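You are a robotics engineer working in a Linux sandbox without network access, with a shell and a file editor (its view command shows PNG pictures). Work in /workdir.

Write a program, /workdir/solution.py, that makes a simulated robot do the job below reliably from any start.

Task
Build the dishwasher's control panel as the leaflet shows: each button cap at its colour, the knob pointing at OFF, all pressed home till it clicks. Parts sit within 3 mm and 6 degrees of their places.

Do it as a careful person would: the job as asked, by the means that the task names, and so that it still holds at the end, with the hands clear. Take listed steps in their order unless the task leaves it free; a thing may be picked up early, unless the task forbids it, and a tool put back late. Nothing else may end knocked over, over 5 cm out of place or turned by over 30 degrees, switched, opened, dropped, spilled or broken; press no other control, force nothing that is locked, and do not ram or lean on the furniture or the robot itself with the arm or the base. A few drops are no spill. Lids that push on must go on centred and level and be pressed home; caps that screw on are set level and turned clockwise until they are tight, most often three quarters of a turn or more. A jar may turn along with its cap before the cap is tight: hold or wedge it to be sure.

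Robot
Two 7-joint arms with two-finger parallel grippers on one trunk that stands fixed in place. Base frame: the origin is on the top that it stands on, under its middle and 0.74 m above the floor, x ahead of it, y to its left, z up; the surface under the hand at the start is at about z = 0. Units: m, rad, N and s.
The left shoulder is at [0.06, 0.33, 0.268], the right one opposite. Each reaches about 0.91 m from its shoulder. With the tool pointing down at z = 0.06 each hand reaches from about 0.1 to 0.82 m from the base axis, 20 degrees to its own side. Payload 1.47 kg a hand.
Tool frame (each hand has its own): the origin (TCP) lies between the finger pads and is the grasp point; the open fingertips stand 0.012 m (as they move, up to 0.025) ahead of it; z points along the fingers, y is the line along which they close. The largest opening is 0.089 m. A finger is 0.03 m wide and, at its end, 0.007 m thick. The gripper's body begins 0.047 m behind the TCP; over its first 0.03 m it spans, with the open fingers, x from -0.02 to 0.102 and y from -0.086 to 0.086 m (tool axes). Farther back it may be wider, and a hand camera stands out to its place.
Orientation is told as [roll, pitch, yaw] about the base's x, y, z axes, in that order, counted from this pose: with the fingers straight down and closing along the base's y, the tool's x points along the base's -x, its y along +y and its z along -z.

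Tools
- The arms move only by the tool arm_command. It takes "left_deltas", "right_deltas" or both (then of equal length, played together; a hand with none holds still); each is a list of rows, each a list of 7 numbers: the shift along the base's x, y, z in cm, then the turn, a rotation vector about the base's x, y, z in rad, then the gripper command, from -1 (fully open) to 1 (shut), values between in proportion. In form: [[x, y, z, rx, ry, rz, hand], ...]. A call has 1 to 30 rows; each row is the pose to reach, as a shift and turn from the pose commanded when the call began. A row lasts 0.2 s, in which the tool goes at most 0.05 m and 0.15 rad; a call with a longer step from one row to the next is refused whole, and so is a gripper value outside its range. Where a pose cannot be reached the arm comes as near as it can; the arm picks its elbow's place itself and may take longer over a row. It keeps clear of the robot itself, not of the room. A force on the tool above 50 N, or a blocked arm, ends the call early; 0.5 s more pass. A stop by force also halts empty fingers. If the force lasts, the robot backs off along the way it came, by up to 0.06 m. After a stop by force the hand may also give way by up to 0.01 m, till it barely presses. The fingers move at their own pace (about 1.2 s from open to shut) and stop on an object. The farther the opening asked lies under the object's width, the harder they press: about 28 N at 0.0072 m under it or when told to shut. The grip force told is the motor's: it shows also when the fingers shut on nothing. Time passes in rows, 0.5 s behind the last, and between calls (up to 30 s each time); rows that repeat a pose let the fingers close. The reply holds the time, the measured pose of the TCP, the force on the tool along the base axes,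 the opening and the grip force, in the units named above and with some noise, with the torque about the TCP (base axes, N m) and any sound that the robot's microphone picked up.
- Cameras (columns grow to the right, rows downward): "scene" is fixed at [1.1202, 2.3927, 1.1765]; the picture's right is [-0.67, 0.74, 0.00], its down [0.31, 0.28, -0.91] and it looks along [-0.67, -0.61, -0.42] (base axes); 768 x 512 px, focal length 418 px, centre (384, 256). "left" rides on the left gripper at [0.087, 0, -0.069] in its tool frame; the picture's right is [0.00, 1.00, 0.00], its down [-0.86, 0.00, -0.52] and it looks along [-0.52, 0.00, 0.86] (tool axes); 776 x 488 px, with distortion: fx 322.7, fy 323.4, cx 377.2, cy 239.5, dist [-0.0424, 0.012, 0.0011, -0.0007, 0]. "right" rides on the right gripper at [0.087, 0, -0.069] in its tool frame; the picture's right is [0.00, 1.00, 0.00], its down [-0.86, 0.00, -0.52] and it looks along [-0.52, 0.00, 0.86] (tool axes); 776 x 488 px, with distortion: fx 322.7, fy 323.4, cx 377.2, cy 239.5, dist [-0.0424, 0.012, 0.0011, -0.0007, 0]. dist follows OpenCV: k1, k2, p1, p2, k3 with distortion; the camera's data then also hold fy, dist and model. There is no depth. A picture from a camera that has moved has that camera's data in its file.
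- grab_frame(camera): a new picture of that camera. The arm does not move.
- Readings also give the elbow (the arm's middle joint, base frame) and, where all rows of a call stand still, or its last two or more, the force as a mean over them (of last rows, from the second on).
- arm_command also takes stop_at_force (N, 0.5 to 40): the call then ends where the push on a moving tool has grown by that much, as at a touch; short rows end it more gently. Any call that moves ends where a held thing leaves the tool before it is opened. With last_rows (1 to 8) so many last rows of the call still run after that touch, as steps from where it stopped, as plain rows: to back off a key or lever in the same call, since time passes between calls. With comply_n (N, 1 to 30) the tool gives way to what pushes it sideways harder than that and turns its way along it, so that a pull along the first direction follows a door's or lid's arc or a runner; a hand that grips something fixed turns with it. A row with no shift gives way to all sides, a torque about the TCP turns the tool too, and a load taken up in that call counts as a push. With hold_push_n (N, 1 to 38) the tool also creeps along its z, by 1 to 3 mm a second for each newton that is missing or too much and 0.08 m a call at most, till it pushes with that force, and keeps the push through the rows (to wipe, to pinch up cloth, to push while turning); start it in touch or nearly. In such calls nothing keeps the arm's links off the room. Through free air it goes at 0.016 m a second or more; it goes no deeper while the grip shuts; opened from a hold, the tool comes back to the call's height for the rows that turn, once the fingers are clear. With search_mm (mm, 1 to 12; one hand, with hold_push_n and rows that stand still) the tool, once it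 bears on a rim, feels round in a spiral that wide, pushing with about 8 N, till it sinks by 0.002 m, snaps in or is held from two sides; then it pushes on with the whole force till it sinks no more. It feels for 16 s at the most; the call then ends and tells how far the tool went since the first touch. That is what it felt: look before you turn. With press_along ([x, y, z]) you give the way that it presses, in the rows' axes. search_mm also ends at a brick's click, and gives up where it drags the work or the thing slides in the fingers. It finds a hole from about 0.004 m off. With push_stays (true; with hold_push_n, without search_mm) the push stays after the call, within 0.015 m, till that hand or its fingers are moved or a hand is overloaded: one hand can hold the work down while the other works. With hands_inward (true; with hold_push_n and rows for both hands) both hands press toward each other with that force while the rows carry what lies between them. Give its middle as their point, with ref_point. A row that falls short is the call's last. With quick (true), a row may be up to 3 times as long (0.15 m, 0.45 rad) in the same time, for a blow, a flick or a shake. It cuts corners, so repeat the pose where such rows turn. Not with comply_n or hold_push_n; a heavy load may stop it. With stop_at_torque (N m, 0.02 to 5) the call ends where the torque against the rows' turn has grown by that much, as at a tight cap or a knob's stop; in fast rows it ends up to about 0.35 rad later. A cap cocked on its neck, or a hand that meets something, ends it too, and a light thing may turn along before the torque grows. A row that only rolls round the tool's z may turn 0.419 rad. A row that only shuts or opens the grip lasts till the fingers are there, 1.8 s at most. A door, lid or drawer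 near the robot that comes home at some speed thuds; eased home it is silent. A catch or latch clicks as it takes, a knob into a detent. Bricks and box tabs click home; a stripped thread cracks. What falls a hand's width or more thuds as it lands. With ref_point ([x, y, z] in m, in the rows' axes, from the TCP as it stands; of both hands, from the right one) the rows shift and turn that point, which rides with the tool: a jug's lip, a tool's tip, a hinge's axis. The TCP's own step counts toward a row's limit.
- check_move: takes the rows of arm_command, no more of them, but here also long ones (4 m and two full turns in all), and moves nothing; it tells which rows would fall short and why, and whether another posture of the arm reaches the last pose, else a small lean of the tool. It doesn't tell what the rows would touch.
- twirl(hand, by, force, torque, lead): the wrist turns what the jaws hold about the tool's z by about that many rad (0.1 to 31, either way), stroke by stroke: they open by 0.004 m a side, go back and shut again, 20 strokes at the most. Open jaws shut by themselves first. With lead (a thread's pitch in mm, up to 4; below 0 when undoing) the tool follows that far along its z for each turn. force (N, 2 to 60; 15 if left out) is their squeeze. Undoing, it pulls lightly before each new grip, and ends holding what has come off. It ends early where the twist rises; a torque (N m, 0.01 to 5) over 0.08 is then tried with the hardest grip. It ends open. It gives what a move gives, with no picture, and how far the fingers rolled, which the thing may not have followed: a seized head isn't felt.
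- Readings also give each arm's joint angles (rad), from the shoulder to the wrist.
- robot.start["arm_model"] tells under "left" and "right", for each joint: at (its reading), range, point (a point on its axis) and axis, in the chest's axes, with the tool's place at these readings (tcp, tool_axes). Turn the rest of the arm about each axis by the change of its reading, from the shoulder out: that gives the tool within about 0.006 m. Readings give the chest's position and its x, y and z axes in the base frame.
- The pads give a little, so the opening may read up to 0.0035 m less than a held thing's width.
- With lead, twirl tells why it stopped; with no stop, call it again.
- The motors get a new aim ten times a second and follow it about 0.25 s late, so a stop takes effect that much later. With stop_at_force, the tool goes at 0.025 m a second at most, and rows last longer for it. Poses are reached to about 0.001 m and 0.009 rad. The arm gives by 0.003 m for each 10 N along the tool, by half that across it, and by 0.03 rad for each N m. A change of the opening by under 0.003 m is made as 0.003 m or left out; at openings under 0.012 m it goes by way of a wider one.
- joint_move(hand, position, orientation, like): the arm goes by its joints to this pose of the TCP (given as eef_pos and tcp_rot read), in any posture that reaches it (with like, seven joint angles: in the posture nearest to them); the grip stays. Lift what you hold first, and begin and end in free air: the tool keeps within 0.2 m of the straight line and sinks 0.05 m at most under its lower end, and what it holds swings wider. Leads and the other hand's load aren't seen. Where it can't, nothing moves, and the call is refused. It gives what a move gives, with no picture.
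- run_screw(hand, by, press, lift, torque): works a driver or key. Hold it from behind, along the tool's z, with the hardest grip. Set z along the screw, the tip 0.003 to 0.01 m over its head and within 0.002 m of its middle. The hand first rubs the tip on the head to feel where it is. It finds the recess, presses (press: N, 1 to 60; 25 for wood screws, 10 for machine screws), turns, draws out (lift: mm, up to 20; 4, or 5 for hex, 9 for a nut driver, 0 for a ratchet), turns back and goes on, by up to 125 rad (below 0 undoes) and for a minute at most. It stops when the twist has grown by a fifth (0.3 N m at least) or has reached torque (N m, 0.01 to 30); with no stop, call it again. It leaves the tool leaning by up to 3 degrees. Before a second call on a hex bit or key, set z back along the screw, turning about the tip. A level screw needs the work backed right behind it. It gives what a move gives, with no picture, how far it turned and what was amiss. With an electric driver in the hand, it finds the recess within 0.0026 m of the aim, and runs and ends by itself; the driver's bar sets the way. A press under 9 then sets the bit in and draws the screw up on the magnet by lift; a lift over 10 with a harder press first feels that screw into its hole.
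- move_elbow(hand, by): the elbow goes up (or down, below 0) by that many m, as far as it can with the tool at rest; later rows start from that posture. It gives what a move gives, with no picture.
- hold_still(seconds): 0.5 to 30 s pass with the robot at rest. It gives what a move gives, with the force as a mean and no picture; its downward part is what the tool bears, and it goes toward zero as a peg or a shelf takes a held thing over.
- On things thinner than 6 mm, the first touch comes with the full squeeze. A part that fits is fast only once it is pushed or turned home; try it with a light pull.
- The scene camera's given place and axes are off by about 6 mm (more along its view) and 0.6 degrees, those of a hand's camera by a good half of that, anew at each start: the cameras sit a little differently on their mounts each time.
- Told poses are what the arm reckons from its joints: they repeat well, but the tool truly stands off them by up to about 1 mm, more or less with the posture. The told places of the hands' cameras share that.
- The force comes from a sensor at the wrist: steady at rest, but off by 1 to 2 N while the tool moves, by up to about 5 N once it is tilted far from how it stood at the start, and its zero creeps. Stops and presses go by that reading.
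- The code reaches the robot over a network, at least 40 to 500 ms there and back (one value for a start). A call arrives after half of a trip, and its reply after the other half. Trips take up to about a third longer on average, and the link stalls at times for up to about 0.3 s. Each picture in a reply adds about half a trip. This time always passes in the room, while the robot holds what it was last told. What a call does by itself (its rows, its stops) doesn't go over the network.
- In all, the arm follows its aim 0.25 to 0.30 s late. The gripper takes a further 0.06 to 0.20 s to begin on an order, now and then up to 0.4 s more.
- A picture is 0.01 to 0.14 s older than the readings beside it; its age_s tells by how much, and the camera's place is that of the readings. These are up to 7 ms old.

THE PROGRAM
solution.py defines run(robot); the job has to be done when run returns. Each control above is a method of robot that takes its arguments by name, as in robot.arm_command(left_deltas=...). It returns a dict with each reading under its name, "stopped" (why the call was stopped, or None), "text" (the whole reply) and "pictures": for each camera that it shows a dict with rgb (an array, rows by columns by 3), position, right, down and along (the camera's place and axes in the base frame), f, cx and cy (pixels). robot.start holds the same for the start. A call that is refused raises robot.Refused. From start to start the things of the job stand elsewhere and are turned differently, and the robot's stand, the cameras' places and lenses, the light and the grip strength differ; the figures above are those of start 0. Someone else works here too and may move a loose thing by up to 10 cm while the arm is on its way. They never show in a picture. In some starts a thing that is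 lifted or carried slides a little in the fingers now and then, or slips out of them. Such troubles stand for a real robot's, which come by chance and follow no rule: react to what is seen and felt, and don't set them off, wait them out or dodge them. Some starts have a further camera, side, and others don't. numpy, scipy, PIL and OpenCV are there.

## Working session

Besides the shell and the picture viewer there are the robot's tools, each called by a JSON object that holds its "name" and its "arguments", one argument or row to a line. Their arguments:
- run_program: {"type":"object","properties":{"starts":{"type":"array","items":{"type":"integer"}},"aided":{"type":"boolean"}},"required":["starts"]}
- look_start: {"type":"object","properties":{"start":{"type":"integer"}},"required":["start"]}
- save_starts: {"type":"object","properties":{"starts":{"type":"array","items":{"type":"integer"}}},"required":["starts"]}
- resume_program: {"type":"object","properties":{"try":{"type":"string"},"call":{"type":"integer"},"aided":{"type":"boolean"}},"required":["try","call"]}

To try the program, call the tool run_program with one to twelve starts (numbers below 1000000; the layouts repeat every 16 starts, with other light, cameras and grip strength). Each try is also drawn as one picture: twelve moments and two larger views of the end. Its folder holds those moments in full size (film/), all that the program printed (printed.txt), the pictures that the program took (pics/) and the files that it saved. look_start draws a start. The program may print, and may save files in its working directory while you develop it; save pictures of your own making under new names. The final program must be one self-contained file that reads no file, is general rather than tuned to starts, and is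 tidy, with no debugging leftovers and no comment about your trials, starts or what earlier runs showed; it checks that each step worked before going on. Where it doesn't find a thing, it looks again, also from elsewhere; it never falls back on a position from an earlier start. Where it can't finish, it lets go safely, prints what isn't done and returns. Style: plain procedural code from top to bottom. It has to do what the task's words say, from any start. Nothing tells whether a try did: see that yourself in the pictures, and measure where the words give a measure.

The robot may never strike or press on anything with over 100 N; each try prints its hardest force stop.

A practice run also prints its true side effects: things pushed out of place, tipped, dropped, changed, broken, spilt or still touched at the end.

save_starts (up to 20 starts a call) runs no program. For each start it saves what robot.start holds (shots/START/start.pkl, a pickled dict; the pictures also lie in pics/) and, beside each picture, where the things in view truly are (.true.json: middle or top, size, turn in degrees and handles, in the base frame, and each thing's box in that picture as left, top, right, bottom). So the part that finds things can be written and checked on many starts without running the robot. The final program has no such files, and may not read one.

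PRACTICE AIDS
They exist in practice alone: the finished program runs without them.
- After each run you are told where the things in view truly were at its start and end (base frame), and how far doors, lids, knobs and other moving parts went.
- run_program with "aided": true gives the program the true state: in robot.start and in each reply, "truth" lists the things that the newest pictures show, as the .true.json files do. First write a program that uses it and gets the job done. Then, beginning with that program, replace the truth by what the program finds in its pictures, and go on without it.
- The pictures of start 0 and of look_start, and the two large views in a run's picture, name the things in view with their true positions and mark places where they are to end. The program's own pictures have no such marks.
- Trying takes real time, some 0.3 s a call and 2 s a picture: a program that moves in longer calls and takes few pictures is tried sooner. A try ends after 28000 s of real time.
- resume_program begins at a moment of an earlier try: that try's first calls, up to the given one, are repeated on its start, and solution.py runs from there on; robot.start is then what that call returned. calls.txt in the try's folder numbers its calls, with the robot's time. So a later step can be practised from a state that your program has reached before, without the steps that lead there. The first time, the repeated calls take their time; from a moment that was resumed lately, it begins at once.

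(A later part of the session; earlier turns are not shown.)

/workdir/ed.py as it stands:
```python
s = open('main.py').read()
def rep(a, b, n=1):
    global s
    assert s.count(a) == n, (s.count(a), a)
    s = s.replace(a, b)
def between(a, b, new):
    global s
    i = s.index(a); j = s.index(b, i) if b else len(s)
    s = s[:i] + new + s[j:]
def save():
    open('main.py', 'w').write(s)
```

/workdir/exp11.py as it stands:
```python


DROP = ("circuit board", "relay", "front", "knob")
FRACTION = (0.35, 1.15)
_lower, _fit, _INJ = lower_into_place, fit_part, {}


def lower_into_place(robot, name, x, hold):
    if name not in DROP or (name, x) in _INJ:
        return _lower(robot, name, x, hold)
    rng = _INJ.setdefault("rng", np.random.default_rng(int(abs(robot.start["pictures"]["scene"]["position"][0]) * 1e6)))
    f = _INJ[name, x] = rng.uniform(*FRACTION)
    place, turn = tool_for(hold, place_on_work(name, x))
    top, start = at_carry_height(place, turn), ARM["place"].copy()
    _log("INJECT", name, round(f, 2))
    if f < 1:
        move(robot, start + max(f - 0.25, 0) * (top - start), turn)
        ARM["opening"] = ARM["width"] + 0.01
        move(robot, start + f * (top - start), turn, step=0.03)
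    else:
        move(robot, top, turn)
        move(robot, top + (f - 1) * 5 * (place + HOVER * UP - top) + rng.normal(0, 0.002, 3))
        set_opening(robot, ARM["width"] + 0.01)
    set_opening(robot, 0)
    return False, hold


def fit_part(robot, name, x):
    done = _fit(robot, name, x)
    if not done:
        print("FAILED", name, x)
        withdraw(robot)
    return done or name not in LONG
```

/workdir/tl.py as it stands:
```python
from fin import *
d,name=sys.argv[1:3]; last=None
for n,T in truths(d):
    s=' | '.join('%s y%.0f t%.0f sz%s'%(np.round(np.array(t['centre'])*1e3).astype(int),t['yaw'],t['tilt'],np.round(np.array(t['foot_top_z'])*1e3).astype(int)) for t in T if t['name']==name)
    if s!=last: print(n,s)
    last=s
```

{"name": "run_program", "arguments": {
  "starts": [0,1,4,5,6,7,8,9],
  "aided": true
}}

```text
start 0: the program ran to its end; ended at 1100 s after 788 calls; force stops 0; side effects: none; picture: runs/016_start0/film.png
truly, at the start (base frame, m): panel case middle [0.53, 0.185, 0.027], turned 180.0 degrees; circuit board middle [0.53, 0.305, 0.019], turned 180.0 degrees; light guide middle [0.815, 0.24, 0.023], turned 180.0 degrees; button stem middle [0.75, 0.16, 0.026], turned 180.0 degrees; button stem middle [0.795, 0.16, 0.026], turned 180.0 degrees; button stem middle [0.84, 0.16, 0.026], turned 180.0 degrees; dial shaft middle [0.305, 0.16, 0.027], turned 180.0 degrees; relay middle [0.76, 0.31, 0.018], turned 180.0 degrees; relay middle [0.81, 0.31, 0.018], turned 180.0 degrees; buzzer middle [0.76, 0.24, 0.017], turned 180.0 degrees; panel front middle [0.53, 0.055, 0.022], turned 180.0 degrees; red button cap middle [0.263, 0.31, 0.015], turned 180.0 degrees; yellow button cap middle [0.211, 0.31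, 0.015], turned 180.0 degrees; green button cap middle [0.315, 0.31, 0.015], turned 180.0 degrees; programme knob middle [0.28, 0.235, 0.018], turned 180.0 degrees; control panel leaflet middle [0.557, -0.155, 0.133], turned -179.0 degrees
truly, at the end (base frame, m): panel case middle [0.532, 0.186, 0.027], turned -180.0 degrees; light guide middle [0.516, 0.186, 0.037], turned 180.0 degrees; panel front middle [0.532, 0.186, 0.053], turned -180.0 degrees; red button cap middle [0.488, 0.186, 0.056], turned -180.0 degrees; programme knob middle [0.586, 0.322, 0.018], turned 137.0 degrees; control panel board middle [0.53, 0.18, 0.009], turned 180.0 degrees; control panel leaflet middle [0.557, -0.155, 0.133], turned -179.0 degrees
FAILED knob -132
The control panel is built.

start 1: the program ran to its end; ended at 1307 s after 862 calls; force stops 0; side effects: none; picture: runs/016_start1/film.png
truly, at the start (base frame, m): panel case middle [0.53, 0.185, 0.027], turned -180.0 degrees; circuit board middle [0.53, 0.305, 0.019], turned -180.0 degrees; light guide middle [0.815, 0.24, 0.023], turned -180.0 degrees; button stem middle [0.75, 0.16, 0.026], turned -180.0 degrees; button stem middle [0.795, 0.16, 0.026], turned -180.0 degrees; button stem middle [0.84, 0.16, 0.026], turned -180.0 degrees; dial shaft middle [0.305, 0.16, 0.027], turned -180.0 degrees; relay middle [0.76, 0.31, 0.018], turned -180.0 degrees; relay middle [0.81, 0.31, 0.018], turned -180.0 degrees; buzzer middle [0.76, 0.24, 0.017], turned -180.0 degrees; panel front middle [0.53, 0.055, 0.022], turned -180.0 degrees; red button cap middle [0.263, 0.31, 0.015], turned -180.0 degrees; yellow button cap middle [0.211, 0.31, 0.015], turned -180.0 degrees; green button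 cap middle [0.315, 0.31, 0.015], turned -180.0 degrees; programme knob middle [0.28, 0.235, 0.018], turned -180.0 degrees; control panel leaflet middle [0.462, -0.147, 0.133], turned -176.0 degrees
truly, at the end (base frame, m): panel case middle [0.532, 0.184, 0.027], turned 180.0 degrees; circuit board middle [0.532, 0.184, 0.031], turned 180.0 degrees; light guide middle [0.517, 0.184, 0.037], turned 180.0 degrees; dial shaft middle [0.4, 0.184, 0.041], turned -179.0 degrees; panel front middle [0.532, 0.184, 0.053], turned 180.0 degrees; red button cap middle [0.488, 0.184, 0.056], turned 180.0 degrees; yellow button cap middle [0.461, 0.184, 0.056], turned 180.0 degrees; green button cap middle [0.434, 0.185, 0.056], turned -180.0 degrees; programme knob middle [0.596, 0.322, 0.027], turned 91.0 degrees; control panel leaflet middle [0.462, -0.147, 0.133], turned -176.0 degrees
FAILED knob -132
The control panel is built.

start 4: the program ran to its end; ended at 1460 s after 985 calls; force stops 0; side effects: none; picture: runs/016_start4/film.png
truly, at the start (base frame, m): panel case middle [0.53, 0.185, 0.027], turned 180.0 degrees; circuit board middle [0.53, 0.305, 0.019], turned 180.0 degrees; light guide middle [0.815, 0.24, 0.023], turned 180.0 degrees; button stem middle [0.75, 0.16, 0.026], turned 180.0 degrees; button stem middle [0.795, 0.16, 0.026], turned 180.0 degrees; button stem middle [0.84, 0.16, 0.026], turned 180.0 degrees; dial shaft middle [0.305, 0.16, 0.027], turned 180.0 degrees; relay middle [0.76, 0.31, 0.018], turned 180.0 degrees; relay middle [0.81, 0.31, 0.018], turned 180.0 degrees; buzzer middle [0.76, 0.24, 0.017], turned 180.0 degrees; panel front middle [0.53, 0.055, 0.022], turned 180.0 degrees; red button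 cap middle [0.263, 0.31, 0.015], turned 180.0 degrees; yellow button cap middle [0.211, 0.31, 0.015], turned 180.0 degrees; green button cap middle [0.315, 0.31, 0.015], turned 180.0 degrees; programme knob middle [0.28, 0.235, 0.018], turned 180.0 degrees; control panel leaflet middle [0.616, -0.165, 0.133], turned 173.0 degrees
truly, at the end (base frame, m): panel case middle [0.533, 0.188, 0.027], turned 180.0 degrees; circuit board middle [0.533, 0.188, 0.031], turned 180.0 degrees; light guide middle [0.519, 0.188, 0.037], turned 180.0 degrees; panel front middle [0.533, 0.188, 0.053], turned 180.0 degrees; red button cap middle [0.489, 0.188, 0.056], turned 180.0 degrees; yellow button cap middle [0.462, 0.188, 0.056], turned -177.0 degrees; green button cap middle [0.435, 0.188, 0.056], turned 180.0 degrees; programme knob middle [0.401, 0.188, 0.058], turned 180.0 degrees; control panel board middle [0.53, 0.18, 0.009], turned -180.0 degrees; control panel leaflet middle [0.616, -0.165, 0.133], turned 173.0 degrees
The control panel is built.

start 5: the program ran to its end; ended at 924 s after 660 calls; force stops 0; side effects: none; picture: runs/016_start5/film.png
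truly, at the start (base frame, m): panel case middle [0.53, 0.185, 0.027], turned 180.0 degrees; circuit board middle [0.53, 0.305, 0.019], turned 180.0 degrees; light guide middle [0.815, 0.24, 0.023], turned 180.0 degrees; button stem middle [0.75, 0.16, 0.026], turned 180.0 degrees; button stem middle [0.795, 0.16, 0.026], turned 180.0 degrees; button stem middle [0.84, 0.16, 0.026], turned 180.0 degrees; dial shaft middle [0.305, 0.16, 0.027], turned 180.0 degrees; relay middle [0.76, 0.31, 0.018], turned 180.0 degrees; relay middle [0.81, 0.31, 0.018], turned 180.0 degrees; buzzer middle [0.76, 0.24, 0.017], turned 180.0 degrees; panel front middle [0.53, 0.055, 0.022], turned 180.0 degrees; red button cap middle [0.263, 0.31, 0.015], turned 180.0 degrees; yellow button cap middle [0.211, 0.31, 0.015], turned 180.0 degrees; green button cap middle [0.315, 0.31, 0.015], turned 180.0 degrees; programme knob middle [0.28, 0.235, 0.018], turned 180.0 degrees; control panel leaflet middle [0.572, -0.149, 0.133], turned 177.0 degrees
truly, at the end (base frame, m): panel case middle [0.53, 0.184, 0.027], turned 180.0 degrees; light guide middle [0.518, 0.184, 0.037], turned 180.0 degrees; panel front middle [0.53, 0.184, 0.053], turned 180.0 degrees; red button cap middle [0.486, 0.184, 0.056], turned 179.0 degrees; yellow button cap middle [0.459, 0.184, 0.056], turned 180.0 degrees; green button cap middle [0.432, 0.184, 0.056], turned 179.0 degrees; programme knob middle [0.398, 0.185, 0.058], turned 179.0 degrees; control panel board middle [0.53, 0.18, 0.009], turned 180.0 degrees; control panel leaflet middle [0.572, -0.149, 0.133], turned 177.0 degrees
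The control panel is built.

start 6: the program ran to its end; ended at 1157 s after 751 calls; force stops 0; side effects: none; picture: runs/016_start6/film.png
truly, at the start (base frame, m): panel case middle [0.53, 0.185, 0.027], turned -180.0 degrees; circuit board middle [0.53, 0.305, 0.019], turned -180.0 degrees; light guide middle [0.815, 0.24, 0.023], turned -180.0 degrees; button stem middle [0.75, 0.16, 0.026], turned -180.0 degrees; button stem middle [0.795, 0.16, 0.026], turned -180.0 degrees; button stem middle [0.84, 0.16, 0.026], turned -180.0 degrees; dial shaft middle [0.305, 0.16, 0.027], turned -180.0 degrees; relay middle [0.76, 0.31, 0.018], turned -180.0 degrees; relay middle [0.81, 0.31, 0.018], turned -180.0 degrees; buzzer middle [0.76, 0.24, 0.017], turned -180.0 degrees; panel front middle [0.53, 0.055, 0.022], turned -180.0 degrees; red button cap middle [0.263, 0.31, 0.015], turned -180.0 degrees; yellow button cap middle [0.211, 0.31, 0.015], turned -180.0 degrees; green button cap middle [0.315, 0.31, 0.015], turned -180.0 degrees; programme knob middle [0.28, 0.235, 0.018], turned -180.0 degrees; control panel leaflet middle [0.651, -0.155, 0.133], turned 173.0 degrees
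truly, at the end (base frame, m): panel case middle [0.53, 0.186, 0.027], turned -180.0 degrees; circuit board middle [0.529, 0.185, 0.031], turned -180.0 degrees; light guide middle [0.515, 0.186, 0.037], turned -180.0 degrees; panel front middle [0.53, 0.186, 0.053], turned -180.0 degrees; red button cap middle [0.486, 0.186, 0.056], turned -178.0 degrees; yellow button cap middle [0.459, 0.186, 0.056], turned -180.0 degrees; green button cap middle [0.432, 0.186, 0.056], turned -180.0 degrees; programme knob middle [0.591, 0.321, 0.018], turned 132.0 degrees; control panel board middle [0.53, 0.18, 0.009], turned -180.0 degrees; control panel leaflet middle [0.651, -0.155, 0.133], turned 173.0 degrees
FAILED knob -132
The control panel is built.

start 7: the program ran to its end; ended at 1429 s after 889 calls; force stops 1, the hardest at 50 N; side effects: none; picture: runs/016_start7/film.png
truly, at the start (base frame, m): panel case middle [0.53, 0.185, 0.027], turned 180.0 degrees; circuit board middle [0.53, 0.305, 0.019], turned 180.0 degrees; light guide middle [0.815, 0.24, 0.023], turned 180.0 degrees; button stem middle [0.75, 0.16, 0.026], turned 180.0 degrees; button stem middle [0.795, 0.16, 0.026], turned 180.0 degrees; button stem middle [0.84, 0.16, 0.026], turned 180.0 degrees; dial shaft middle [0.305, 0.16, 0.027], turned 180.0 degrees; relay middle [0.76, 0.31, 0.018], turned 180.0 degrees; relay middle [0.81, 0.31, 0.018], turned 180.0 degrees; panel front middle [0.53, 0.055, 0.022], turned 180.0 degrees; red button cap middle [0.263, 0.31, 0.015], turned 180.0 degrees; yellow button cap middle [0.211, 0.31, 0.015], turned 180.0 degrees; green button cap middle [0.315, 0.31, 0.015], turned 180.0 degrees; programme knob middle [0.28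, 0.235, 0.018], turned 180.0 degrees; control panel leaflet middle [0.566, -0.167, 0.133], turned 175.0 degrees; control panel board middle [0.53, 0.18, 0.009], turned 180.0 degrees
truly, at the end (base frame, m): panel case middle [0.535, 0.184, 0.027], turned -180.0 degrees; circuit board middle [0.534, 0.184, 0.031], turned -180.0 degrees; light guide middle [0.52, 0.185, 0.037], turned -179.0 degrees; dial shaft middle [0.402, 0.184, 0.041], turned 177.0 degrees; panel front middle [0.535, 0.184, 0.053], turned 180.0 degrees; red button cap middle [0.491, 0.184, 0.056], turned 180.0 degrees; yellow button cap middle [0.464, 0.184, 0.056], turned 179.0 degrees; green button cap middle [0.437, 0.184, 0.056], turned 179.0 degrees; programme knob middle [0.343, 0.208, 0.018], turned 179.0 degrees; control panel board middle [0.53, 0.18, 0.009], turned 180.0 degrees; control panel leaflet middle [0.566, -0.167, 0.133], turned 175.0 degrees
FAILED knob -132
The control panel is built.

start 8: the program ran to its end; ended at 957 s after 584 calls; force stops 0; side effects: none; picture: runs/016_start8/film.png
truly, at the start (base frame, m): panel case middle [0.53, 0.185, 0.027], turned 180.0 degrees; circuit board middle [0.53, 0.305, 0.019], turned 180.0 degrees; light guide middle [0.815, 0.24, 0.023], turned 180.0 degrees; button stem middle [0.75, 0.16, 0.026], turned 180.0 degrees; button stem middle [0.795, 0.16, 0.026], turned 180.0 degrees; button stem middle [0.84, 0.16, 0.026], turned 180.0 degrees; dial shaft middle [0.305, 0.16, 0.027], turned 180.0 degrees; relay middle [0.76, 0.31, 0.018], turned 180.0 degrees; relay middle [0.81, 0.31, 0.018], turned 180.0 degrees; buzzer middle [0.76, 0.24, 0.017], turned 180.0 degrees; panel front middle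 [0.53, 0.055, 0.022], turned 180.0 degrees; red button cap middle [0.263, 0.31, 0.015], turned 180.0 degrees; green button cap middle [0.315, 0.31, 0.015], turned 180.0 degrees; programme knob middle [0.28, 0.235, 0.018], turned 180.0 degrees; control panel leaflet middle [0.587, -0.163, 0.133], turned -179.0 degrees; control panel board middle [0.53, 0.18, 0.009], turned 180.0 degrees
truly, at the end (base frame, m): panel case middle [0.534, 0.186, 0.027], turned -180.0 degrees; light guide middle [0.519, 0.187, 0.037], turned -180.0 degrees; panel front middle [0.534, 0.186, 0.053], turned -180.0 degrees; red button cap middle [0.49, 0.186, 0.056], turned 180.0 degrees; yellow button cap middle [0.463, 0.186, 0.056], turned -179.0 degrees; green button cap middle [0.436, 0.186, 0.056], turned 180.0 degrees; programme knob middle [0.402, 0.186, 0.058], turned 180.0 degrees; control panel board middle [0.53, 0.18, 0.009], turned -180.0 degrees; control panel leaflet middle [0.587, -0.163, 0.133], turned -179.0 degrees
The control panel is built.

start 9: the program ran to its end; ended at 1142 s after 746 calls; force stops 0; side effects: none; picture: runs/016_start9/film.png
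truly, at the start (base frame, m): panel case middle [0.53, 0.185, 0.027], turned 180.0 degrees; circuit board middle [0.53, 0.305, 0.019], turned 180.0 degrees; button stem middle [0.75, 0.16, 0.026], turned 180.0 degrees; button stem middle [0.795, 0.16, 0.026], turned 180.0 degrees; button stem middle [0.84, 0.16, 0.026], turned 180.0 degrees; dial shaft middle [0.305, 0.16, 0.027], turned 180.0 degrees; relay middle [0.76, 0.31, 0.018], turned 180.0 degrees; relay middle [0.81, 0.31, 0.018], turned 180.0 degrees; panel front middle [0.53, 0.055, 0.022], turned 180.0 degrees; green button cap middle [0.315, 0.31, 0.015], turned 180.0 degrees; programme knob middle [0.28, 0.235, 0.018], turned 180.0 degrees; control panel leaflet middle [0.576, -0.159, 0.133], turned -172.0 degrees; control panel board middle [0.53, 0.18, 0.009], turned 180.0 degrees
truly, at the end (base frame, m): panel case middle [0.533, 0.185, 0.027], turned 180.0 degrees; circuit board middle [0.532, 0.185, 0.031], turned 180.0 degrees; light guide middle [0.518, 0.185, 0.037], turned 180.0 degrees; dial shaft middle [0.401, 0.186, 0.041], turned -177.0 degrees; panel front middle [0.533, 0.185, 0.053], turned 180.0 degrees; red button cap middle [0.489, 0.185, 0.056], turned 180.0 degrees; yellow button cap middle [0.462, 0.186, 0.056], turned -180.0 degrees; green button cap middle [0.435, 0.186, 0.056], turned -180.0 degrees; programme knob middle [0.598, 0.321, 0.027], turned 90.0 degrees; control panel leaflet middle [0.576, -0.159, 0.133], turned -172.0 degrees
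FAILED knob -132
The control panel is built.
```

```bash
cd /workdir; python3 summ.py runs/016* | sed 's/ p0.0//g; s/circuit board/board/g' | cut -c1-110 | grep -v "put_aside.*False" | awk '/^016/{k=0} /INJECT knob/{k=1} {if(!k||/^016/)print}' | grep -v "7N"; python3 fin.py runs/016*
```

```text
016_start0 #788 t1100 FAILED knob -132
The control panel is built.
     INJECT board 0.69
     board, 0: L83 find_askew  = P(530.6 258.7 9.2 y0.1 r0.4)
     board, 0: L93 grip  = None
     board, 0: L101 find_askew  = P(530.6 258.3 9.3 y0.1 p-0.0 r0.4)
     INJECT relay 0.72
     relay, 119: L186 find_small  = [relay, P(716.4 257.2 9.2 y22.6)]
     INJECT relay 0.5
     relay, 86: L268 find_small  = [relay, P(718.1 307.0 9.2 y12.5)]
     buzzer, 54: L367 close_in  = None
     buzzer, 54: L385 find_small  = [buzzer, P(745.8 319.6 9.2 y0.0)]
     INJECT front 0.86
     front, 0: L640 find_askew  = P(528.0 108.8 24.0 y0.1 p-0.0 r24.1)
     front, 0: L718 put_aside  = [P(528.7 53.5 9.2 y-0.0), True]
016_start1 #862 t1307 FAILED knob -132
The control panel is built.
     INJECT board 1.12
     board, 0: L86 find_askew  = P(530.7 185.8 22.6 y0.1 r-0.8)
     INJECT relay 0.72
     relay, 119: L169 find_small  = [relay on end, P(709.9 284.2 9.7 y101.2)]
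     relay, 119: L190 put_aside  = [P(600.4 322.6 9.7 y0.0), True]
     relay, 119: L191 tip_over [, relay on end, P(600.4 322.6 9.7 y0.0)]
     relay, 119: L221 find_small  = [relay, P(596.6 323.8 9.7 y78.0)]
     relay, 119: L272 press_home  = False
     relay, 119: L301 put_aside  = [P(600.8 321.6 9.7 y0.0), True]
     relay, 119: L302 tip_over [, relay upside down, P(600.8 321.6 9.7 y0.0)]
     relay, 119: L330 find_small  = [relay lying, P(594.2 321.8 9.7 y177.0)]
     relay, 119: L352 put_aside  = [P(601.0 321.8 9.7 y0.0), True]
     relay, 119: L353 tip_over [, relay lying, P(601.0 321.8 9.7 y0.0)]
     relay, 119: L380 find_small  = [relay, P(594.4 322.7 9.7 y8.3)]
     INJECT relay 0.58
     relay, 86: L467 find_small  = [relay on end, P(710.5 264.2 9.7 y77.5)]
     relay, 86: L490 put_aside  = [P(600.5 322.1 9.7 y0.0), True]
     relay, 86: L491 tip_over [, relay on end, P(600.5 322.1 9.7 y0.0)]
     relay, 86: L518 find_small  = [relay, P(596.9 321.9 9.7 y100.8)]
     relay, 86: L525 close_in  = None
     relay, 86: L541 find_small  = [relay, P(597.7 321.5 9.7 y106.0)]
     relay, 86: L548 close_in  = None
     relay, 86: L564 find_small  = [relay, P(597.3 322.8 9.7 y89.7)]
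     relay, 86: L609 press_home  = False
     relay, 86: L642 put_aside  = [P(600.3 321.2 9.7 y0.0), True]
     relay, 86: L643 tip_over [, relay upside down, P(600.3 321.2 9.7 y0.0)]
     relay, 86: L674 find_small  = [relay lying, P(594.4 320.5 9.7 y-0.4)]
     relay, 86: L696 put_aside  = [P(600.4 322.2 9.7 y0.0), True]
     relay, 86: L697 tip_over [, relay lying, P(600.4 322.2 9.7 y0.0)]
     relay, 86: L727 examine  = None
     relay, 86: L741 find_small  = [relay, P(664.8 307.1 9.7 y13.3)]
     relay, 86: L768 hold change [0.0, 0.0, 16.2, 0.0, 0.0, -0.1]
     dial shaft, -132: L1050 track False
     INJECT front 0.44
     front, 0: L1106 find_askew  = P(529.6 83.5 9.7 y0.1 p-0.1 r0.5)
016_start4 #985 t1460 The control panel is built.
     INJECT board 0.96
     board, 0: L86 find_askew  = P(531.7 213.0 38.5 y0.6 p-0.1 r34.2)
     board, 0: L116 hold change [0.2, 0.0, -0.7, 0.0, 1.6, 0.0]
     INJECT relay 0.77
     relay, 119: L174 find_small  = [relay, P(626.6 345.7 9.5 y113.7)]
     relay, 119: L181 close_in  = None
     relay, 119: L197 find_small  = [relay, P(626.7 345.8 9.5 y113.8)]
     relay, 119: L204 close_in  = None
     relay, 119: L220 find_small  = [relay, P(626.7 345.7 9.5 y113.9)]
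     relay, 119: L227 close_in  = None
     relay, 119: L243 find_small  = [relay, P(626.7 345.4 9.5 y113.8)]
     relay, 119: L250 close_in  = None
     relay, 119: L266 find_small  = [relay, P(626.7 346.0 9.5 y114.1)]
     relay, 119: L273 close_in  = None
     relay, 119: L289 find_small  = [relay, P(626.4 345.8 9.5 y113.8)]
     relay, 119: L310 hold change [0.0, 0.0, 3.0, 0.0, 0.0, -0.2]
     relay, 119: L335 press_home  = False
     relay, 119: L368 put_aside  = [P(600.5 321.9 9.5 y-0.0), True]
     relay, 119: L369 tip_over [, relay upside down, P(600.5 321.9 9.5 y-0.0)]
     relay, 119: L396 find_small  = [relay lying, P(594.3 321.0 9.5 y-0.1)]
     relay, 119: L417 put_aside  = [P(599.7 321.6 9.5 y-0.0), True]
     relay, 119: L418 tip_over [, relay lying, P(599.7 321.6 9.5 y-0.0)]
     relay, 119: L446 find_small  = [relay, P(594.2 322.0 9.5 y3.6)]
     INJECT relay 1.11
     relay, 86: L532 find_small  = [relay lying, P(596.5 208.8 23.5 y144.7)]
     relay, 86: L543 grip  = None
     relay, 86: L559 find_small  = [relay lying, P(596.7 209.2 23.7 y143.9)]
     relay, 86: L574 grip  = None
     relay, 86: L590 find_small  = [relay lying, P(596.8 208.8 23.3 y144.1)]
     relay, 86: L602 grip  = None
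     relay, 86: L618 find_small  = [relay lying, P(596.2 208.9 22.8 y146.7)]
     relay, 86: L629 grip  = None
     relay, 86: L645 find_small  = [relay lying, P(596.4 209.0 22.9 y142.8)]
     relay, 86: L657 grip  = None
     relay, 86: L673 find_small  = [relay lying, P(596.0 208.5 22.4 y145.6)]
     relay, 86: L688 grip  = None
     relay, 86: L704 find_small  = [relay lying, P(596.7 210.7 24.1 y-23.0)]
     relay, 86: L724 grip  = None
     relay, 86: L740 find_small  = [relay lying, P(597.4 210.3 23.8 y-18.8)]
     relay, 86: L757 grip  = None
     relay, 86: L773 find_small  = [relay lying, P(597.4 210.4 23.8 y-20.2)]
     relay, 86: L791 grip  = None
     relay, 86: L807 find_small  = [relay lying, P(596.2 210.6 23.3 y-19.0)]
     relay, 86: L823 grip  = None
     relay, 86: L839 find_small  = [relay lying, P(596.3 209.9 23.3 y147.4)]
     relay, 86: L860 put_aside  = [P(599.9 321.6 9.5 y0.0), True]
     relay, 86: L861 tip_over [, relay lying, P(599.9 321.6 9.5 y0.0)]
     relay, 86: L892 find_small  = [relay, P(594.2 321.1 9.5 y8.7)]
     relay, 86: L915 hold change [0.0, 0.0, 15.9, 0.0, 0.0, 0.0]
     stem, -44: #606 t956 arm 3  (745.9 160.4 114.6) F [0.8, -0.1, -0.7] o0.0  stopped in row 3 (left hand): t
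     stem, -44: L1064 find_small  = [stem, P(749.9 161.2 9.5 y0.0)]
     stem, -98: #684 t1059 arm 3  (831.5 160.7 116.6) F [0.6, -0.3, -1.3] o0.0  stopped in row 3 (left hand): 
     stem, -98: L1191 find_small  = [stem lying, P(879.9 218.1 9.5 y152.1)]
     stem, -98: L1214 put_aside  = [P(600.1 320.6 9.5 y-0.0), True]
     stem, -98: L1215 tip_over [, stem lying, P(600.1 320.6 9.5 y-0.0)]
     stem, -98: L1246 find_small  = [stem, P(600.8 321.5 9.5 y0.0)]
     front, 0: #793 t1203 arm 3  (551.9 56.3 113.1) F [0.3, -0.4, -1.1] o0.0  stopped in row 3 (left hand): th
     front, 0: L1364 find_askew  = P(528.3 55.7 9.3 y0.0 p-0.1 r0.1)
     INJECT front 0.38
     front, 0: L1396 find_askew  = P(529.4 77.4 9.2 y0.2 r-0.1)
     front, 0: L1421 hold change [0.3, 0.1, 7.2, 0.0, 1.3, -0.2]
016_start5 #660 t924 The control panel is built.
     INJECT board 0.69
     board, 0: L82 find_askew  = P(530.7 258.2 8.7 y0.1 r0.2)
     board, 0: L92 grip  = None
     board, 0: L100 find_askew  = P(530.6 258.0 8.7 y-0.0 p-0.1 r0.3)
     board, 0: L110 grip  = None
     board, 0: L118 find_askew  = P(530.6 258.0 8.8 y0.1 p-0.1 r0.3)
     board, 0: L130 grip  = None
     board, 0: L138 find_askew  = P(530.7 258.1 8.9 y-0.0 r0.3)
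     INJECT relay 0.49
     relay, 119: L224 find_small  = [relay, P(707.7 276.4 8.9 y174.4)]
     relay, 119: L267 press_home  = False
     relay, 119: L300 put_aside  = [P(601.1 320.3 8.9 y0.0), True]
     relay, 119: L301 tip_over [, relay upside down, P(601.1 320.3 8.9 y0.0)]
     relay, 119: L330 find_small  = [relay lying, P(593.6 320.8 8.9 y13.4)]
     relay, 119: L359 put_aside  = [P(600.5 320.2 8.9 y-0.0), True]
     relay, 119: L360 tip_over [, relay lying, P(600.5 320.2 8.9 y-0.0)]
     relay, 119: L388 find_small  = [relay, P(594.6 320.5 8.9 y171.7)]
     INJECT relay 0.56
     relay, 86: L478 find_small  = [relay, P(728.1 255.0 8.9 y9.6)]
     INJECT front 1.02
     front, 0: L824 find_askew  = P(527.6 183.5 40.6 y-0.3 p-0.1 r-0.3)
016_start6 #751 t1157 FAILED knob -132
The control panel is built.
     INJECT board 0.39
     board, 0: L82 find_askew  = P(530.6 272.0 9.3 y-0.2 r0.2)
     INJECT relay 0.48
     relay, 119: L165 find_small  = [relay, P(719.6 299.2 9.7 y-2.9)]
     INJECT relay 0.91
     relay, 86: L246 find_small  = [relay lying, P(648.8 351.7 9.7 y133.5)]
     relay, 86: L267 put_aside  = [P(600.2 321.2 9.7 y0.0), True]
     relay, 86: L268 tip_over [, relay lying, P(600.2 321.2 9.7 y0.0)]
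     relay, 86: L295 find_small  = [relay, P(594.6 321.0 9.7 y0.1)]
     INJECT front 0.46
     front, 0: L659 find_askew  = P(528.1 87.0 9.7 y-0.0 p-0.0 r0.1)
016_start7 #889 t1429 FAILED knob -132
The control panel is built.
     INJECT board 0.69
     board, 0: L85 find_askew  = P(530.5 258.8 8.5 y0.1 p0.1 r-0.7)
     board, 0: #44 t85 arm 7 5 (548.0 259.0 60.6) F [-0.1, 0.2, 0.0] o42.1  stopped in row 5 (left hand): the 
     board, 0: L98 grip  = None
     board, 0: L106 find_askew  = P(530.2 258.3 8.9 y0.1 r-0.1)
     board, 0: L118 grip  = None
     board, 0: L126 find_askew  = P(530.2 258.3 8.5 y0.1 r-0.1)
     INJECT relay 0.66
     relay, 119: L212 find_small  = [relay, P(693.3 249.6 8.8 y11.6)]
     relay, 119: L234 put_aside  = [P(600.8 320.6 8.8 y0.0), True]
     INJECT relay 0.84
     relay, 86: L322 find_small  = [relay lying, P(671.9 267.8 8.8 y140.5)]
     relay, 86: L343 put_aside  = [P(600.5 320.3 8.8 y0.0), True]
     relay, 86: L344 tip_over [, relay lying, P(600.5 320.3 8.8 y0.0)]
     relay, 86: L371 find_small  = [relay, P(594.5 320.1 8.8 y0.2)]
     INJECT front 0.86
     front, 0: L735 find_askew  = P(526.9 108.5 23.0 y-0.1 p0.1 r23.8)
016_start8 #584 t957 The control panel is built.
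     INJECT board 0.87
     board, 0: L86 find_askew  = P(530.4 260.3 8.9 y-0.3 p-0.1 r-0.5)
     board, 0: L96 grip  = None
     board, 0: L104 find_askew  = P(530.8 260.4 9.4 y-0.2 p-0.3 r0.2)
     INJECT relay 1.03
     relay, 119: L193 find_small  = [relay on end, P(650.3 185.7 22.2 y87.0)]
     relay, 119: L200 close_in  = None
     relay, 119: L216 find_small  = [relay, P(650.1 185.1 24.2 y-3.8)]
     relay, 119: L241 put_aside  = [P(601.3 321.1 9.4 y0.0), True]
     INJECT relay 0.73
     relay, 86: L333 find_small  = [relay, P(714.1 256.4 9.4 y168.1)]
     relay, 86: L363 put_aside  = [P(601.1 321.5 9.4 y0.0), True]
     INJECT front 0.85
     front, 0: L714 find_askew  = P(529.6 99.8 9.7 y0.0 p-0.1 r0.4)
016_start9 #746 t1142 FAILED knob -132
The control panel is built.
     INJECT board 0.36
     board, 0: L84 find_askew  = P(531.9 285.5 9.2 y0.2 p-0.1 r0.6)
     board, 0: L102 hold change [0.2, 0.0, -1.6, 0.0, -0.2, 0.0]
     INJECT relay 0.59
     relay, 119: L164 find_small  = [relay on end, P(693.4 269.2 9.6 y79.9)]
     relay, 119: L190 put_aside  = [P(601.3 320.5 9.6 y-0.0), True]
     relay, 119: L191 tip_over [, relay on end, P(601.3 320.5 9.6 y-0.0)]
     relay, 119: L222 find_small  = [relay, P(596.6 321.9 9.6 y89.5)]
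     relay, 119: L265 press_home  = False
     relay, 119: L298 put_aside  = [P(600.5 320.6 9.6 y0.0), True]
     relay, 119: L299 tip_over [, relay upside down, P(600.5 320.6 9.6 y0.0)]
     relay, 119: L330 find_small  = [relay lying, P(595.4 321.2 9.6 y-1.1)]
     relay, 119: L355 put_aside  = [P(600.9 319.8 9.6 y-0.0), True]
     relay, 119: L356 tip_over [, relay lying, P(600.9 319.8 9.6 y-0.0)]
     relay, 119: L383 find_small  = [relay, P(595.4 320.8 9.6 y0.2)]
     INJECT relay 0.62
     relay, 86: L474 find_small  = [relay on end, P(726.0 283.6 9.6 y63.1)]
     relay, 86: L496 put_aside  = [P(600.5 320.5 9.6 y-0.0), True]
     relay, 86: L497 tip_over [, relay on end, P(600.5 320.5 9.6 y-0.0)]
     relay, 86: L528 find_small  = [relay, P(593.8 320.1 9.6 y89.6)]
     INJECT front 0.58
     front, 0: L871 find_askew  = P(530.7 99.5 9.8 y-0.0 p-0.2 r-0.4)
_start0 guide-14:(-2,0,0 y0 t0) buzze54:(-0,-0,0 y-3 t0) stem-44:(-1,0,0 y4 t0) 13
_start1 buzze54:(-1,-1,0 y-1 t0) 13
_start4 stem-44:(-0,0,0 y-14 t0) stem-98:(-0,0,0 y16 t0) shaft-132:(0,0,0 y-3 t0) cap-71:(-0,0,0 y3 t0) 14
_start5 guide-14:(2,0,0 y0 t0) stem-44:(-0,0,0 y29 t0) stem-71:(1,0,0 y24 t0) stem-98:(1,0,0 y-27 t0) shaft-132:(1,0,0 y11 t0) 14
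_start6 relay119:(-1,-0,0 y0 t0) relay86:(-2,-1,0 y0 t0) stem-44:(-1,-1,0 y4 t1) 13
_start7 relay119:(-1,-0,0 y-1 t0) relay86:(-2,-0,0 y0 t0) stem-44:(-1,0,0 y-6 t0) shaft-132:(-1,0,0 y-3 t0) 13
_start8 relay119:(-1,1,0 y-1 t0) shaft-132:(-1,0,0 y-9 t0) 14
_start9 relay119:(-1,-1,0 y0 t0) stem-44:(-0,0,0 y-3 t0) stem-71:(-1,0,0 y-6 t0) stem-98:(-0,0,0 y28 t0) shaft-132:(0,1,0 y3 t0) 13
```

```bash
cd /workdir && python3 summ.py runs/016* | sed 's/ p0.0//g; s/knob, -132: //g' | cut -c1-110 | grep -v "put_aside.*False" | awk '/^016/{k=0} /INJECT knob/{k=1; n=0} {n++; if((k&&n<20)||/^016/)print}' | grep -v "7N"; for s in 0 1 7 9; do echo $s; python3 tl.py runs/016_start$s "programme knob" | tail -n +2 | head -14; done
```

```text
016_start0 #788 t1100 FAILED knob -132
     INJECT knob 0.84
     L951 find_small  = [knob upside down, P(293.4 213.0 9.2 y0.0)]
     L972 put_aside  = [P(599.4 319.6 9.2 y0.0), True]
     L973 tip_over [, knob upside down, P(599.4 319.6 9.2 y0.0)]
     L1000 find_small  = [knob lying, P(597.2 320.5 9.2 y1.2)]
     L1022 put_aside  = [P(599.0 319.9 9.2 y0.0), True]
     L1023 tip_over [, knob lying, P(599.0 319.9 9.2 y0.0)]
     L1053 find_small  = [knob, P(586.4 321.5 9.2 y-42.4)]
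     L1060 close_in  = None
     L1078 find_small  = [knob, P(586.4 321.5 9.2 y-43.7)]
     L1085 close_in  = None
     L1103 find_small  = [knob, P(586.4 321.6 9.2 y-43.2)]
     L1110 close_in  = None
     L1128 find_small  = [knob, P(586.0 321.8 9.2 y-43.2)]
     L1135 close_in  = None
     L1153 find_small  = [knob, P(586.4 321.5 9.2 y-43.2)]
     L1160 close_in  = None
     L1178 find_small  = [knob, P(586.5 321.8 9.2 y-42.7)]
     L1185 close_in  = None
016_start1 #862 t1307 FAILED knob -132
     INJECT knob 0.79
     L1324 find_small  = [knob upside down, P(317.8 203.3 9.7 y0.0)]
     L1349 put_aside  = [P(600.0 322.4 9.7 y0.0), True]
     L1350 tip_over [, knob upside down, P(600.0 322.4 9.7 y0.0)]
     L1377 examine  = None
     L1397 find_small  = None
     L1398 pick_up  = None
016_start4 #985 t1460 The control panel is built.
     INJECT knob 0.36
     L1621 find_small  = [knob, P(301.2 224.9 9.5 y0.3)]
016_start5 #660 t924 The control panel is built.
     INJECT knob 0.41
     L1053 find_small  = [knob, P(313.7 225.6 8.9 y0.6)]
016_start6 #751 t1157 FAILED knob -132
     INJECT knob 0.8
     L885 find_small  = [knob upside down, P(325.8 203.3 9.7 y0.0)]
     L909 put_aside  = [P(599.1 320.6 9.7 y0.0), True]
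     L910 tip_over [, knob upside down, P(599.1 320.6 9.7 y0.0)]
     L937 find_small  = [knob lying, P(596.1 324.3 9.7 y-0.1)]
     L959 put_aside  = [P(599.9 320.4 9.7 y0.0), True]
     L960 tip_over [, knob lying, P(599.9 320.4 9.7 y0.0)]
     L989 find_small  = [knob, P(591.9 321.4 9.7 y-47.0)]
     L996 close_in  = None
     L1014 find_small  = [knob, P(591.6 321.5 9.7 y-47.3)]
     L1021 close_in  = None
     L1039 find_small  = [knob, P(591.7 321.3 9.7 y-47.5)]
     L1046 close_in  = None
     L1064 find_small  = [knob, P(591.7 321.2 9.7 y-46.9)]
     L1071 close_in  = None
     L1089 find_small  = [knob, P(591.6 321.5 9.7 y-47.2)]
     L1096 close_in  = None
     L1114 find_small  = [knob, P(591.6 321.4 9.7 y-47.3)]
     L1121 close_in  = None
016_start7 #889 t1429 FAILED knob -132
     INJECT knob 0.64
     L960 find_small  = [knob, P(343.6 208.5 8.8 y-0.7)]
     L977 close_in  = None
     L995 find_small  = [knob, P(343.8 208.5 8.8 y-0.8)]
     L1012 close_in  = None
     L1030 find_small  = [knob, P(343.6 208.4 8.8 y-0.8)]
     L1047 close_in  = None
     L1065 find_small  = [knob, P(344.0 208.3 8.8 y-0.8)]
     L1082 close_in  = None
     L1100 find_small  = [knob, P(343.4 208.0 8.8 y-0.9)]
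     L1117 close_in  = None
     L1135 find_small  = [knob, P(343.6 208.1 8.8 y-0.7)]
     L1152 close_in  = None
     L1170 find_small  = [knob, P(343.8 208.2 8.8 y-0.5)]
     L1187 close_in  = None
     L1205 find_small  = [knob, P(343.6 208.6 8.8 y-0.6)]
     L1222 close_in  = None
     L1240 find_small  = [knob, P(343.3 208.5 8.8 y-0.8)]
     L1257 close_in  = None
016_start8 #584 t957 The control panel is built.
     INJECT knob 1.04
     L936 find_small  = [knob, P(413.0 274.3 9.4 y53.0)]
016_start9 #746 t1142 FAILED knob -132
     INJECT knob 0.68
     L1085 find_small  = [knob upside down, P(337.0 204.9 9.6 y0.0)]
     L1110 put_aside  = [P(600.9 320.6 9.6 y0.0), True]
     L1111 tip_over [, knob upside down, P(600.9 320.6 9.6 y0.0)]
     #674 t1026 arm 11  (592.2 320.3 61.3) F [0.1, -0.5, 0.1] o0.0  stopped in row 7 (left hand): the held thi
     L1139 find_small  = [knob upside down, P(606.8 322.9 9.6 y0.0)]
     L1164 put_aside  = [P(601.6 320.3 9.6 y0.0), True]
     L1165 tip_over [, knob upside down, P(601.6 320.3 9.6 y0.0)]
     L1193 examine  = None
     L1216 examine  = None
     L1224 find_small  = None
     L1225 pick_up  = None
0
v81 [294 213  18] y36 t180 sz[ 9 27]
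v85 [597 321  27] y90 t90 sz[ 2 52]
v89 [586 322  18] y137 t0 sz[ 9 27]
1
v109 
v113 [596 322  27] y91 t90 sz[ 9 45]
7
v75 [343 208  18] y179 t0 sz[ 9 27]
9
v85 
v89 [607 323  18] y19 t180 sz[ 9 27]
v93 [598 321  27] y90 t90 sz[ 4 51]
```

```bash
cd /workdir && c(){ sed -n "$2p" runs/016_start$1/log.txt | sed 's/^ *//; s/ p0.0//g' | cut -c1-170; echo; }; c 0 1054,1060; c 7 961,977; c 1 1366,1385; c 9 1182,1193; c 4 175,181; c 1 758,790; c 5 83,93
```

```text
> close_in [, knob, P(586.4 321.5 9.2 y-42.4), 0]
#626 t884 arm 2  (586.0 322.1 113.0) F [-0.3, 0.5, 0.5] o88.9  
#627 t885 arm 2  (586.7 321.5 112.1) F [-0.4, 0.8, 0.7] o52.0  
#628 t886 arm 2  (587.2 320.3 73.5) F [-0.8, 0.0, 0.4] o52.0  
#629 PIC v92 False
< measure [v92, knob, P(586.4 321.5 9.2 y-42.4)] = [P(586.9 321.8 9.2 y-42.6), 0.000] 
< close_in  = None 

> close_in [, knob, P(343.6 208.5 8.8 y-0.7), 0]
#575 t938 arm 2  (343.5 209.2 111.7) F [-0.7, -0.1, 1.2] o88.8  
#576 t940 arm 5  (332.9 209.1 111.3) F [-0.5, 0.0, 0.9] o52.1  
#577 t941 arm 2  (332.7 209.8 72.4) F [-0.8, -0.1, 1.0] o52.1  
#578 PIC v78 False
< measure [v78, knob, P(343.6 208.5 8.8 y-0.7)] = [P(343.5 208.3 8.8 y108.0), 0.398] 
#579 t944 arm 2  (333.1 209.7 111.1) F [-0.8, -0.1, 1.2] o52.1  
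#580 t947 arm 13  (343.6 198.5 111.5) F [-0.4, -0.3, 1.2] o52.1  
#581 t948 arm 2  (343.5 198.8 72.1) F [-0.6, -0.1, 1.1] o52.1  
#582 PIC v79 False
< measure [v79, knob, P(343.5 208.3 8.8 y108.0)] = [P(343.3 208.9 8.8 y-1.3), 0.585] 
#583 t950 arm 2  (342.7 199.2 111.8) F [-0.4, 0.1, 0.8] o52.1  
#584 t953 arm 13  (332.8 210.1 111.3) F [-0.5, -0.2, 1.0] o52.1  
#585 t955 arm 2  (332.7 209.9 71.7) F [-0.5, -0.1, 1.3] o52.1  
#586 PIC v80 False
< measure [v80, knob, P(343.3 208.9 8.8 y-1.3)] = [P(343.3 208.2 8.8 y99.6), 0.366] 
< close_in  = None 

#838 t1272 arm 5  (569.6 322.5 242.6) F [0.2, 0.6, 0.2] o88.9  
#839 PIC v113 False
> best_stance [[v113], knob, P(595.6 321.6 9.7 y0.0)]
< best_stance  = [0.681, knob lying, P(595.6 322.2 9.7 y181.8)] 
> examine [, knob, P(595.6 322.2 9.7 y181.8)]
#840 t1275 arm 7  (595.5 321.8 86.7) F [0.6, 0.1, 0.3] o88.9  
#841 PIC v114 False
#842 t1278 arm 10  (595.1 322.3 87.5) F [0.5, 0.5, 0.5] o88.9  
#843 PIC v115 False
> best_stance [[v114, v115], knob, P(595.6 322.2 9.7 y181.8)]
< best_stance  = [0.262, knob lying, P(599.5 323.3 9.7 y25.5)] 
< examine  = None 
#844 t1280 arm 2  (595.8 322.1 112.3) F [0.7, 0.3, 0.0] o88.9  
#845 t1282 arm 6  (450.7 200.6 260.0) F [0.3, 0.7, 0.6] o88.9  
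#846 PIC v116 False
#847 t1285 arm 5  (288.0 200.1 274.8) F [0.6, 0.6, 0.0] o88.9  
#848 PIC v117 False
#849 t1288 arm 10  (661.2 198.1 225.2) F [0.1, -0.5, 0.4] o88.9  
#850 PIC v118 False
#851 t1291 arm 4  (707.9 329.8 208.2) F [-0.2, 0.8, 0.3] o88.9  

#717 t1094 arm 5  (571.5 320.0 242.2) F [0.2, -0.1, 0.3] o88.7  
#718 PIC v93 False
> best_stance [[v93], knob, P(599.5 320.7 9.6 y0.0)]
< best_stance  = [0.583, knob lying, P(598.3 321.4 9.6 y4.1)] 
> examine [, knob, P(598.3 321.4 9.6 y4.1)]
#719 t1098 arm 7  (597.9 321.6 87.2) F [0.2, -0.2, 0.4] o88.7  
#720 PIC v94 False
#721 t1100 arm 10  (598.1 322.2 87.9) F [0.3, -0.1, 0.3] o88.7  
#722 PIC v95 False
> best_stance [[v94, v95], knob, P(598.3 321.4 9.6 y4.1)]
< best_stance  = [0.269, knob lying, P(600.0 324.0 9.6 y114.3)] 
< examine  = None 

> close_in [, relay, P(626.6 345.7 9.5 y113.7), 0]
#89 t137 arm 2  (625.3 346.1 112.7) F [0.1, -0.1, -0.2] o88.8  
#90 t138 arm 5  (626.7 345.0 112.4) F [0.0, 0.1, -0.1] o36.0  
#91 t140 arm 2  (626.3 345.6 75.8) F [0.3, 0.0, -0.1] o36.0  
#92 PIC v19 False
< measure [v19, relay, P(626.6 345.7 9.5 y113.7)] = [P(626.3 344.4 9.5 y113.3), 0.000] 
< close_in  = None 

#462 t763 arm 3  (666.1 307.3 112.9) F [0.1, 0.6, 0.1] o19.9  
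< grip  = [(-0.3 -0.0 30.6), R[  0.   0. 180.]] 
< pick_up  = [(-0.3 -0.0 30.6), R[  0.   0. 180.]] 
> lower_into_place [, relay, 86.500, [(-0.3 -0.0 30.6), R[  0.   0. 180.]]]
#463 t764 arm 4  (617.0 185.4 112.3) F [0.1, 0.6, 0.4] o19.9  
#464 PIC v71 False
< check_hold [v71, relay, [(-0.3 -0.0 30.6), R[  0.   0. 180.]]] = [(-0.3 -0.0 30.6), R[  0.   0. 180.]] 
< track_work [v71] = True P(530.3 185.3 9.7 y0.1)
#465 t766 arm 3  (617.8 184.7 79.3) F [0.2, 0.1, 0.3] o19.9  
#466 PIC v72 False
< check_hold [v72, relay, [(-0.3 -0.0 30.6), R[  0.   0. 180.]]] = [(-0.3 0.0 46.8), R[ -0.    0.  179.9]] 
< track_work [v72] = True P(530.3 185.2 9.7 y0.1)
#467 t767 arm 1  (617.2 185.9 95.1) F [0.2, 0.4, 0.2] o19.9  
#468 t768 arm 1  (618.0 184.5 96.4) F [0.3, 0.3, 0.3] o19.9  
#469 t769 arm 1  (616.7 185.2 95.3) F [0.2, 0.5, 0.7] o19.9  
#470 t770 arm 1  (616.8 185.2 95.4) F [0.3, 0.4, 0.2] o19.9  
#471 t774 arm 15 3 (617.0 185.1 67.1) F [0.3, 0.5, 0.5] o19.9  
< lower_into_place  = [True, [(-0.3 0.0 46.8), R[ -0.    0.  179.9]]] 
#472 t775 arm 1  (617.0 185.1 67.1) F [0.3, 0.4, 0.7] o28.1  
#473 t777 arm 5  (617.1 185.4 106.8) F [0.3, 0.6, 0.4] o28.1  
> press_home [, relay, 86.500]
#474 t778 arm 1  (617.0 185.4 113.1) F [0.4, 0.7, 0.2] o28.1  
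#475 t779 arm 1  (616.9 185.3 113.1) F [0.3, 0.7, 0.3] o0.0  
#476 t780 arm 3  (616.3 184.8 79.7) F [0.4, 0.1, 0.6] o0.0  
#477 t781 arm 1  (617.1 185.7 80.7) F [0.3, 0.4, 0.5] o0.0  
#478 t782 arm 1  (617.2 185.8 79.4) F [0.3, 0.3, 0.5] o0.0  
#479 t783 arm 1  (616.3 184.9 80.5) F [0.3, 0.4, 0.4] o0.0  
#480 t784 arm 1  (617.1 185.7 80.2) F [0.2, 0.2, 0.5] o0.0  
#481 t786 arm 9 3 (617.4 185.0 66.0) F [0.1, 0.7, 1.1] o0.0  stopped in row 9 (left hand): the force on the tool changed 
#482 t789 arm 18 22 (616.7 185.4 65.0) F [0.0, 0.6, 1.1] o0.0 snap stopped in row 10 (left hand): the force on the tool changed
#483 t790 arm 3  (617.3 185.7 84.9) F [0.1, 0.3, 0.4] o0.0  
< press_home  = True 
< fit_part  = True 

> close_in [, circuit board, P(530.7 258.2 8.7 y0.1 r0.2), 0]
#34 t64 arm 11  (549.3 258.4 111.3) F [0.5, -0.2, 0.6] o42.1  
#35 t65 arm 2  (548.7 258.3 73.2) F [0.6, 0.1, 0.1] o42.1  
#36 PIC v11 False
< measure [v11, circuit board, P(530.7 258.2 8.7 y0.1 r0.2)] = [P(530.3 258.1 8.7 y0.1 r0.2), 0.612] 
< close_in  = [P(530.3 258.1 8.7 y0.1 r0.2), [0.001, 0.000, 0.000, 0.026]] 
> grip [, circuit board, P(530.3 258.1 8.7 y0.1 r0.2), [0.001, 0.000, 0.000, 0.026]]
#37 t66 arm 1  (548.6 258.1 73.6) F [0.8, -0.2, 0.3] o42.1  
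#38 t68 arm 8 5 (548.7 257.8 61.4) F [-0.6, 0.2, 1.7] o42.1  stopped in row 5 (left hand): the force on the tool changed 
< grip  = None 
#39 t69 arm 3  (548.1 258.0 111.7) F [0.2, -0.1, 0.5] o42.1  
```

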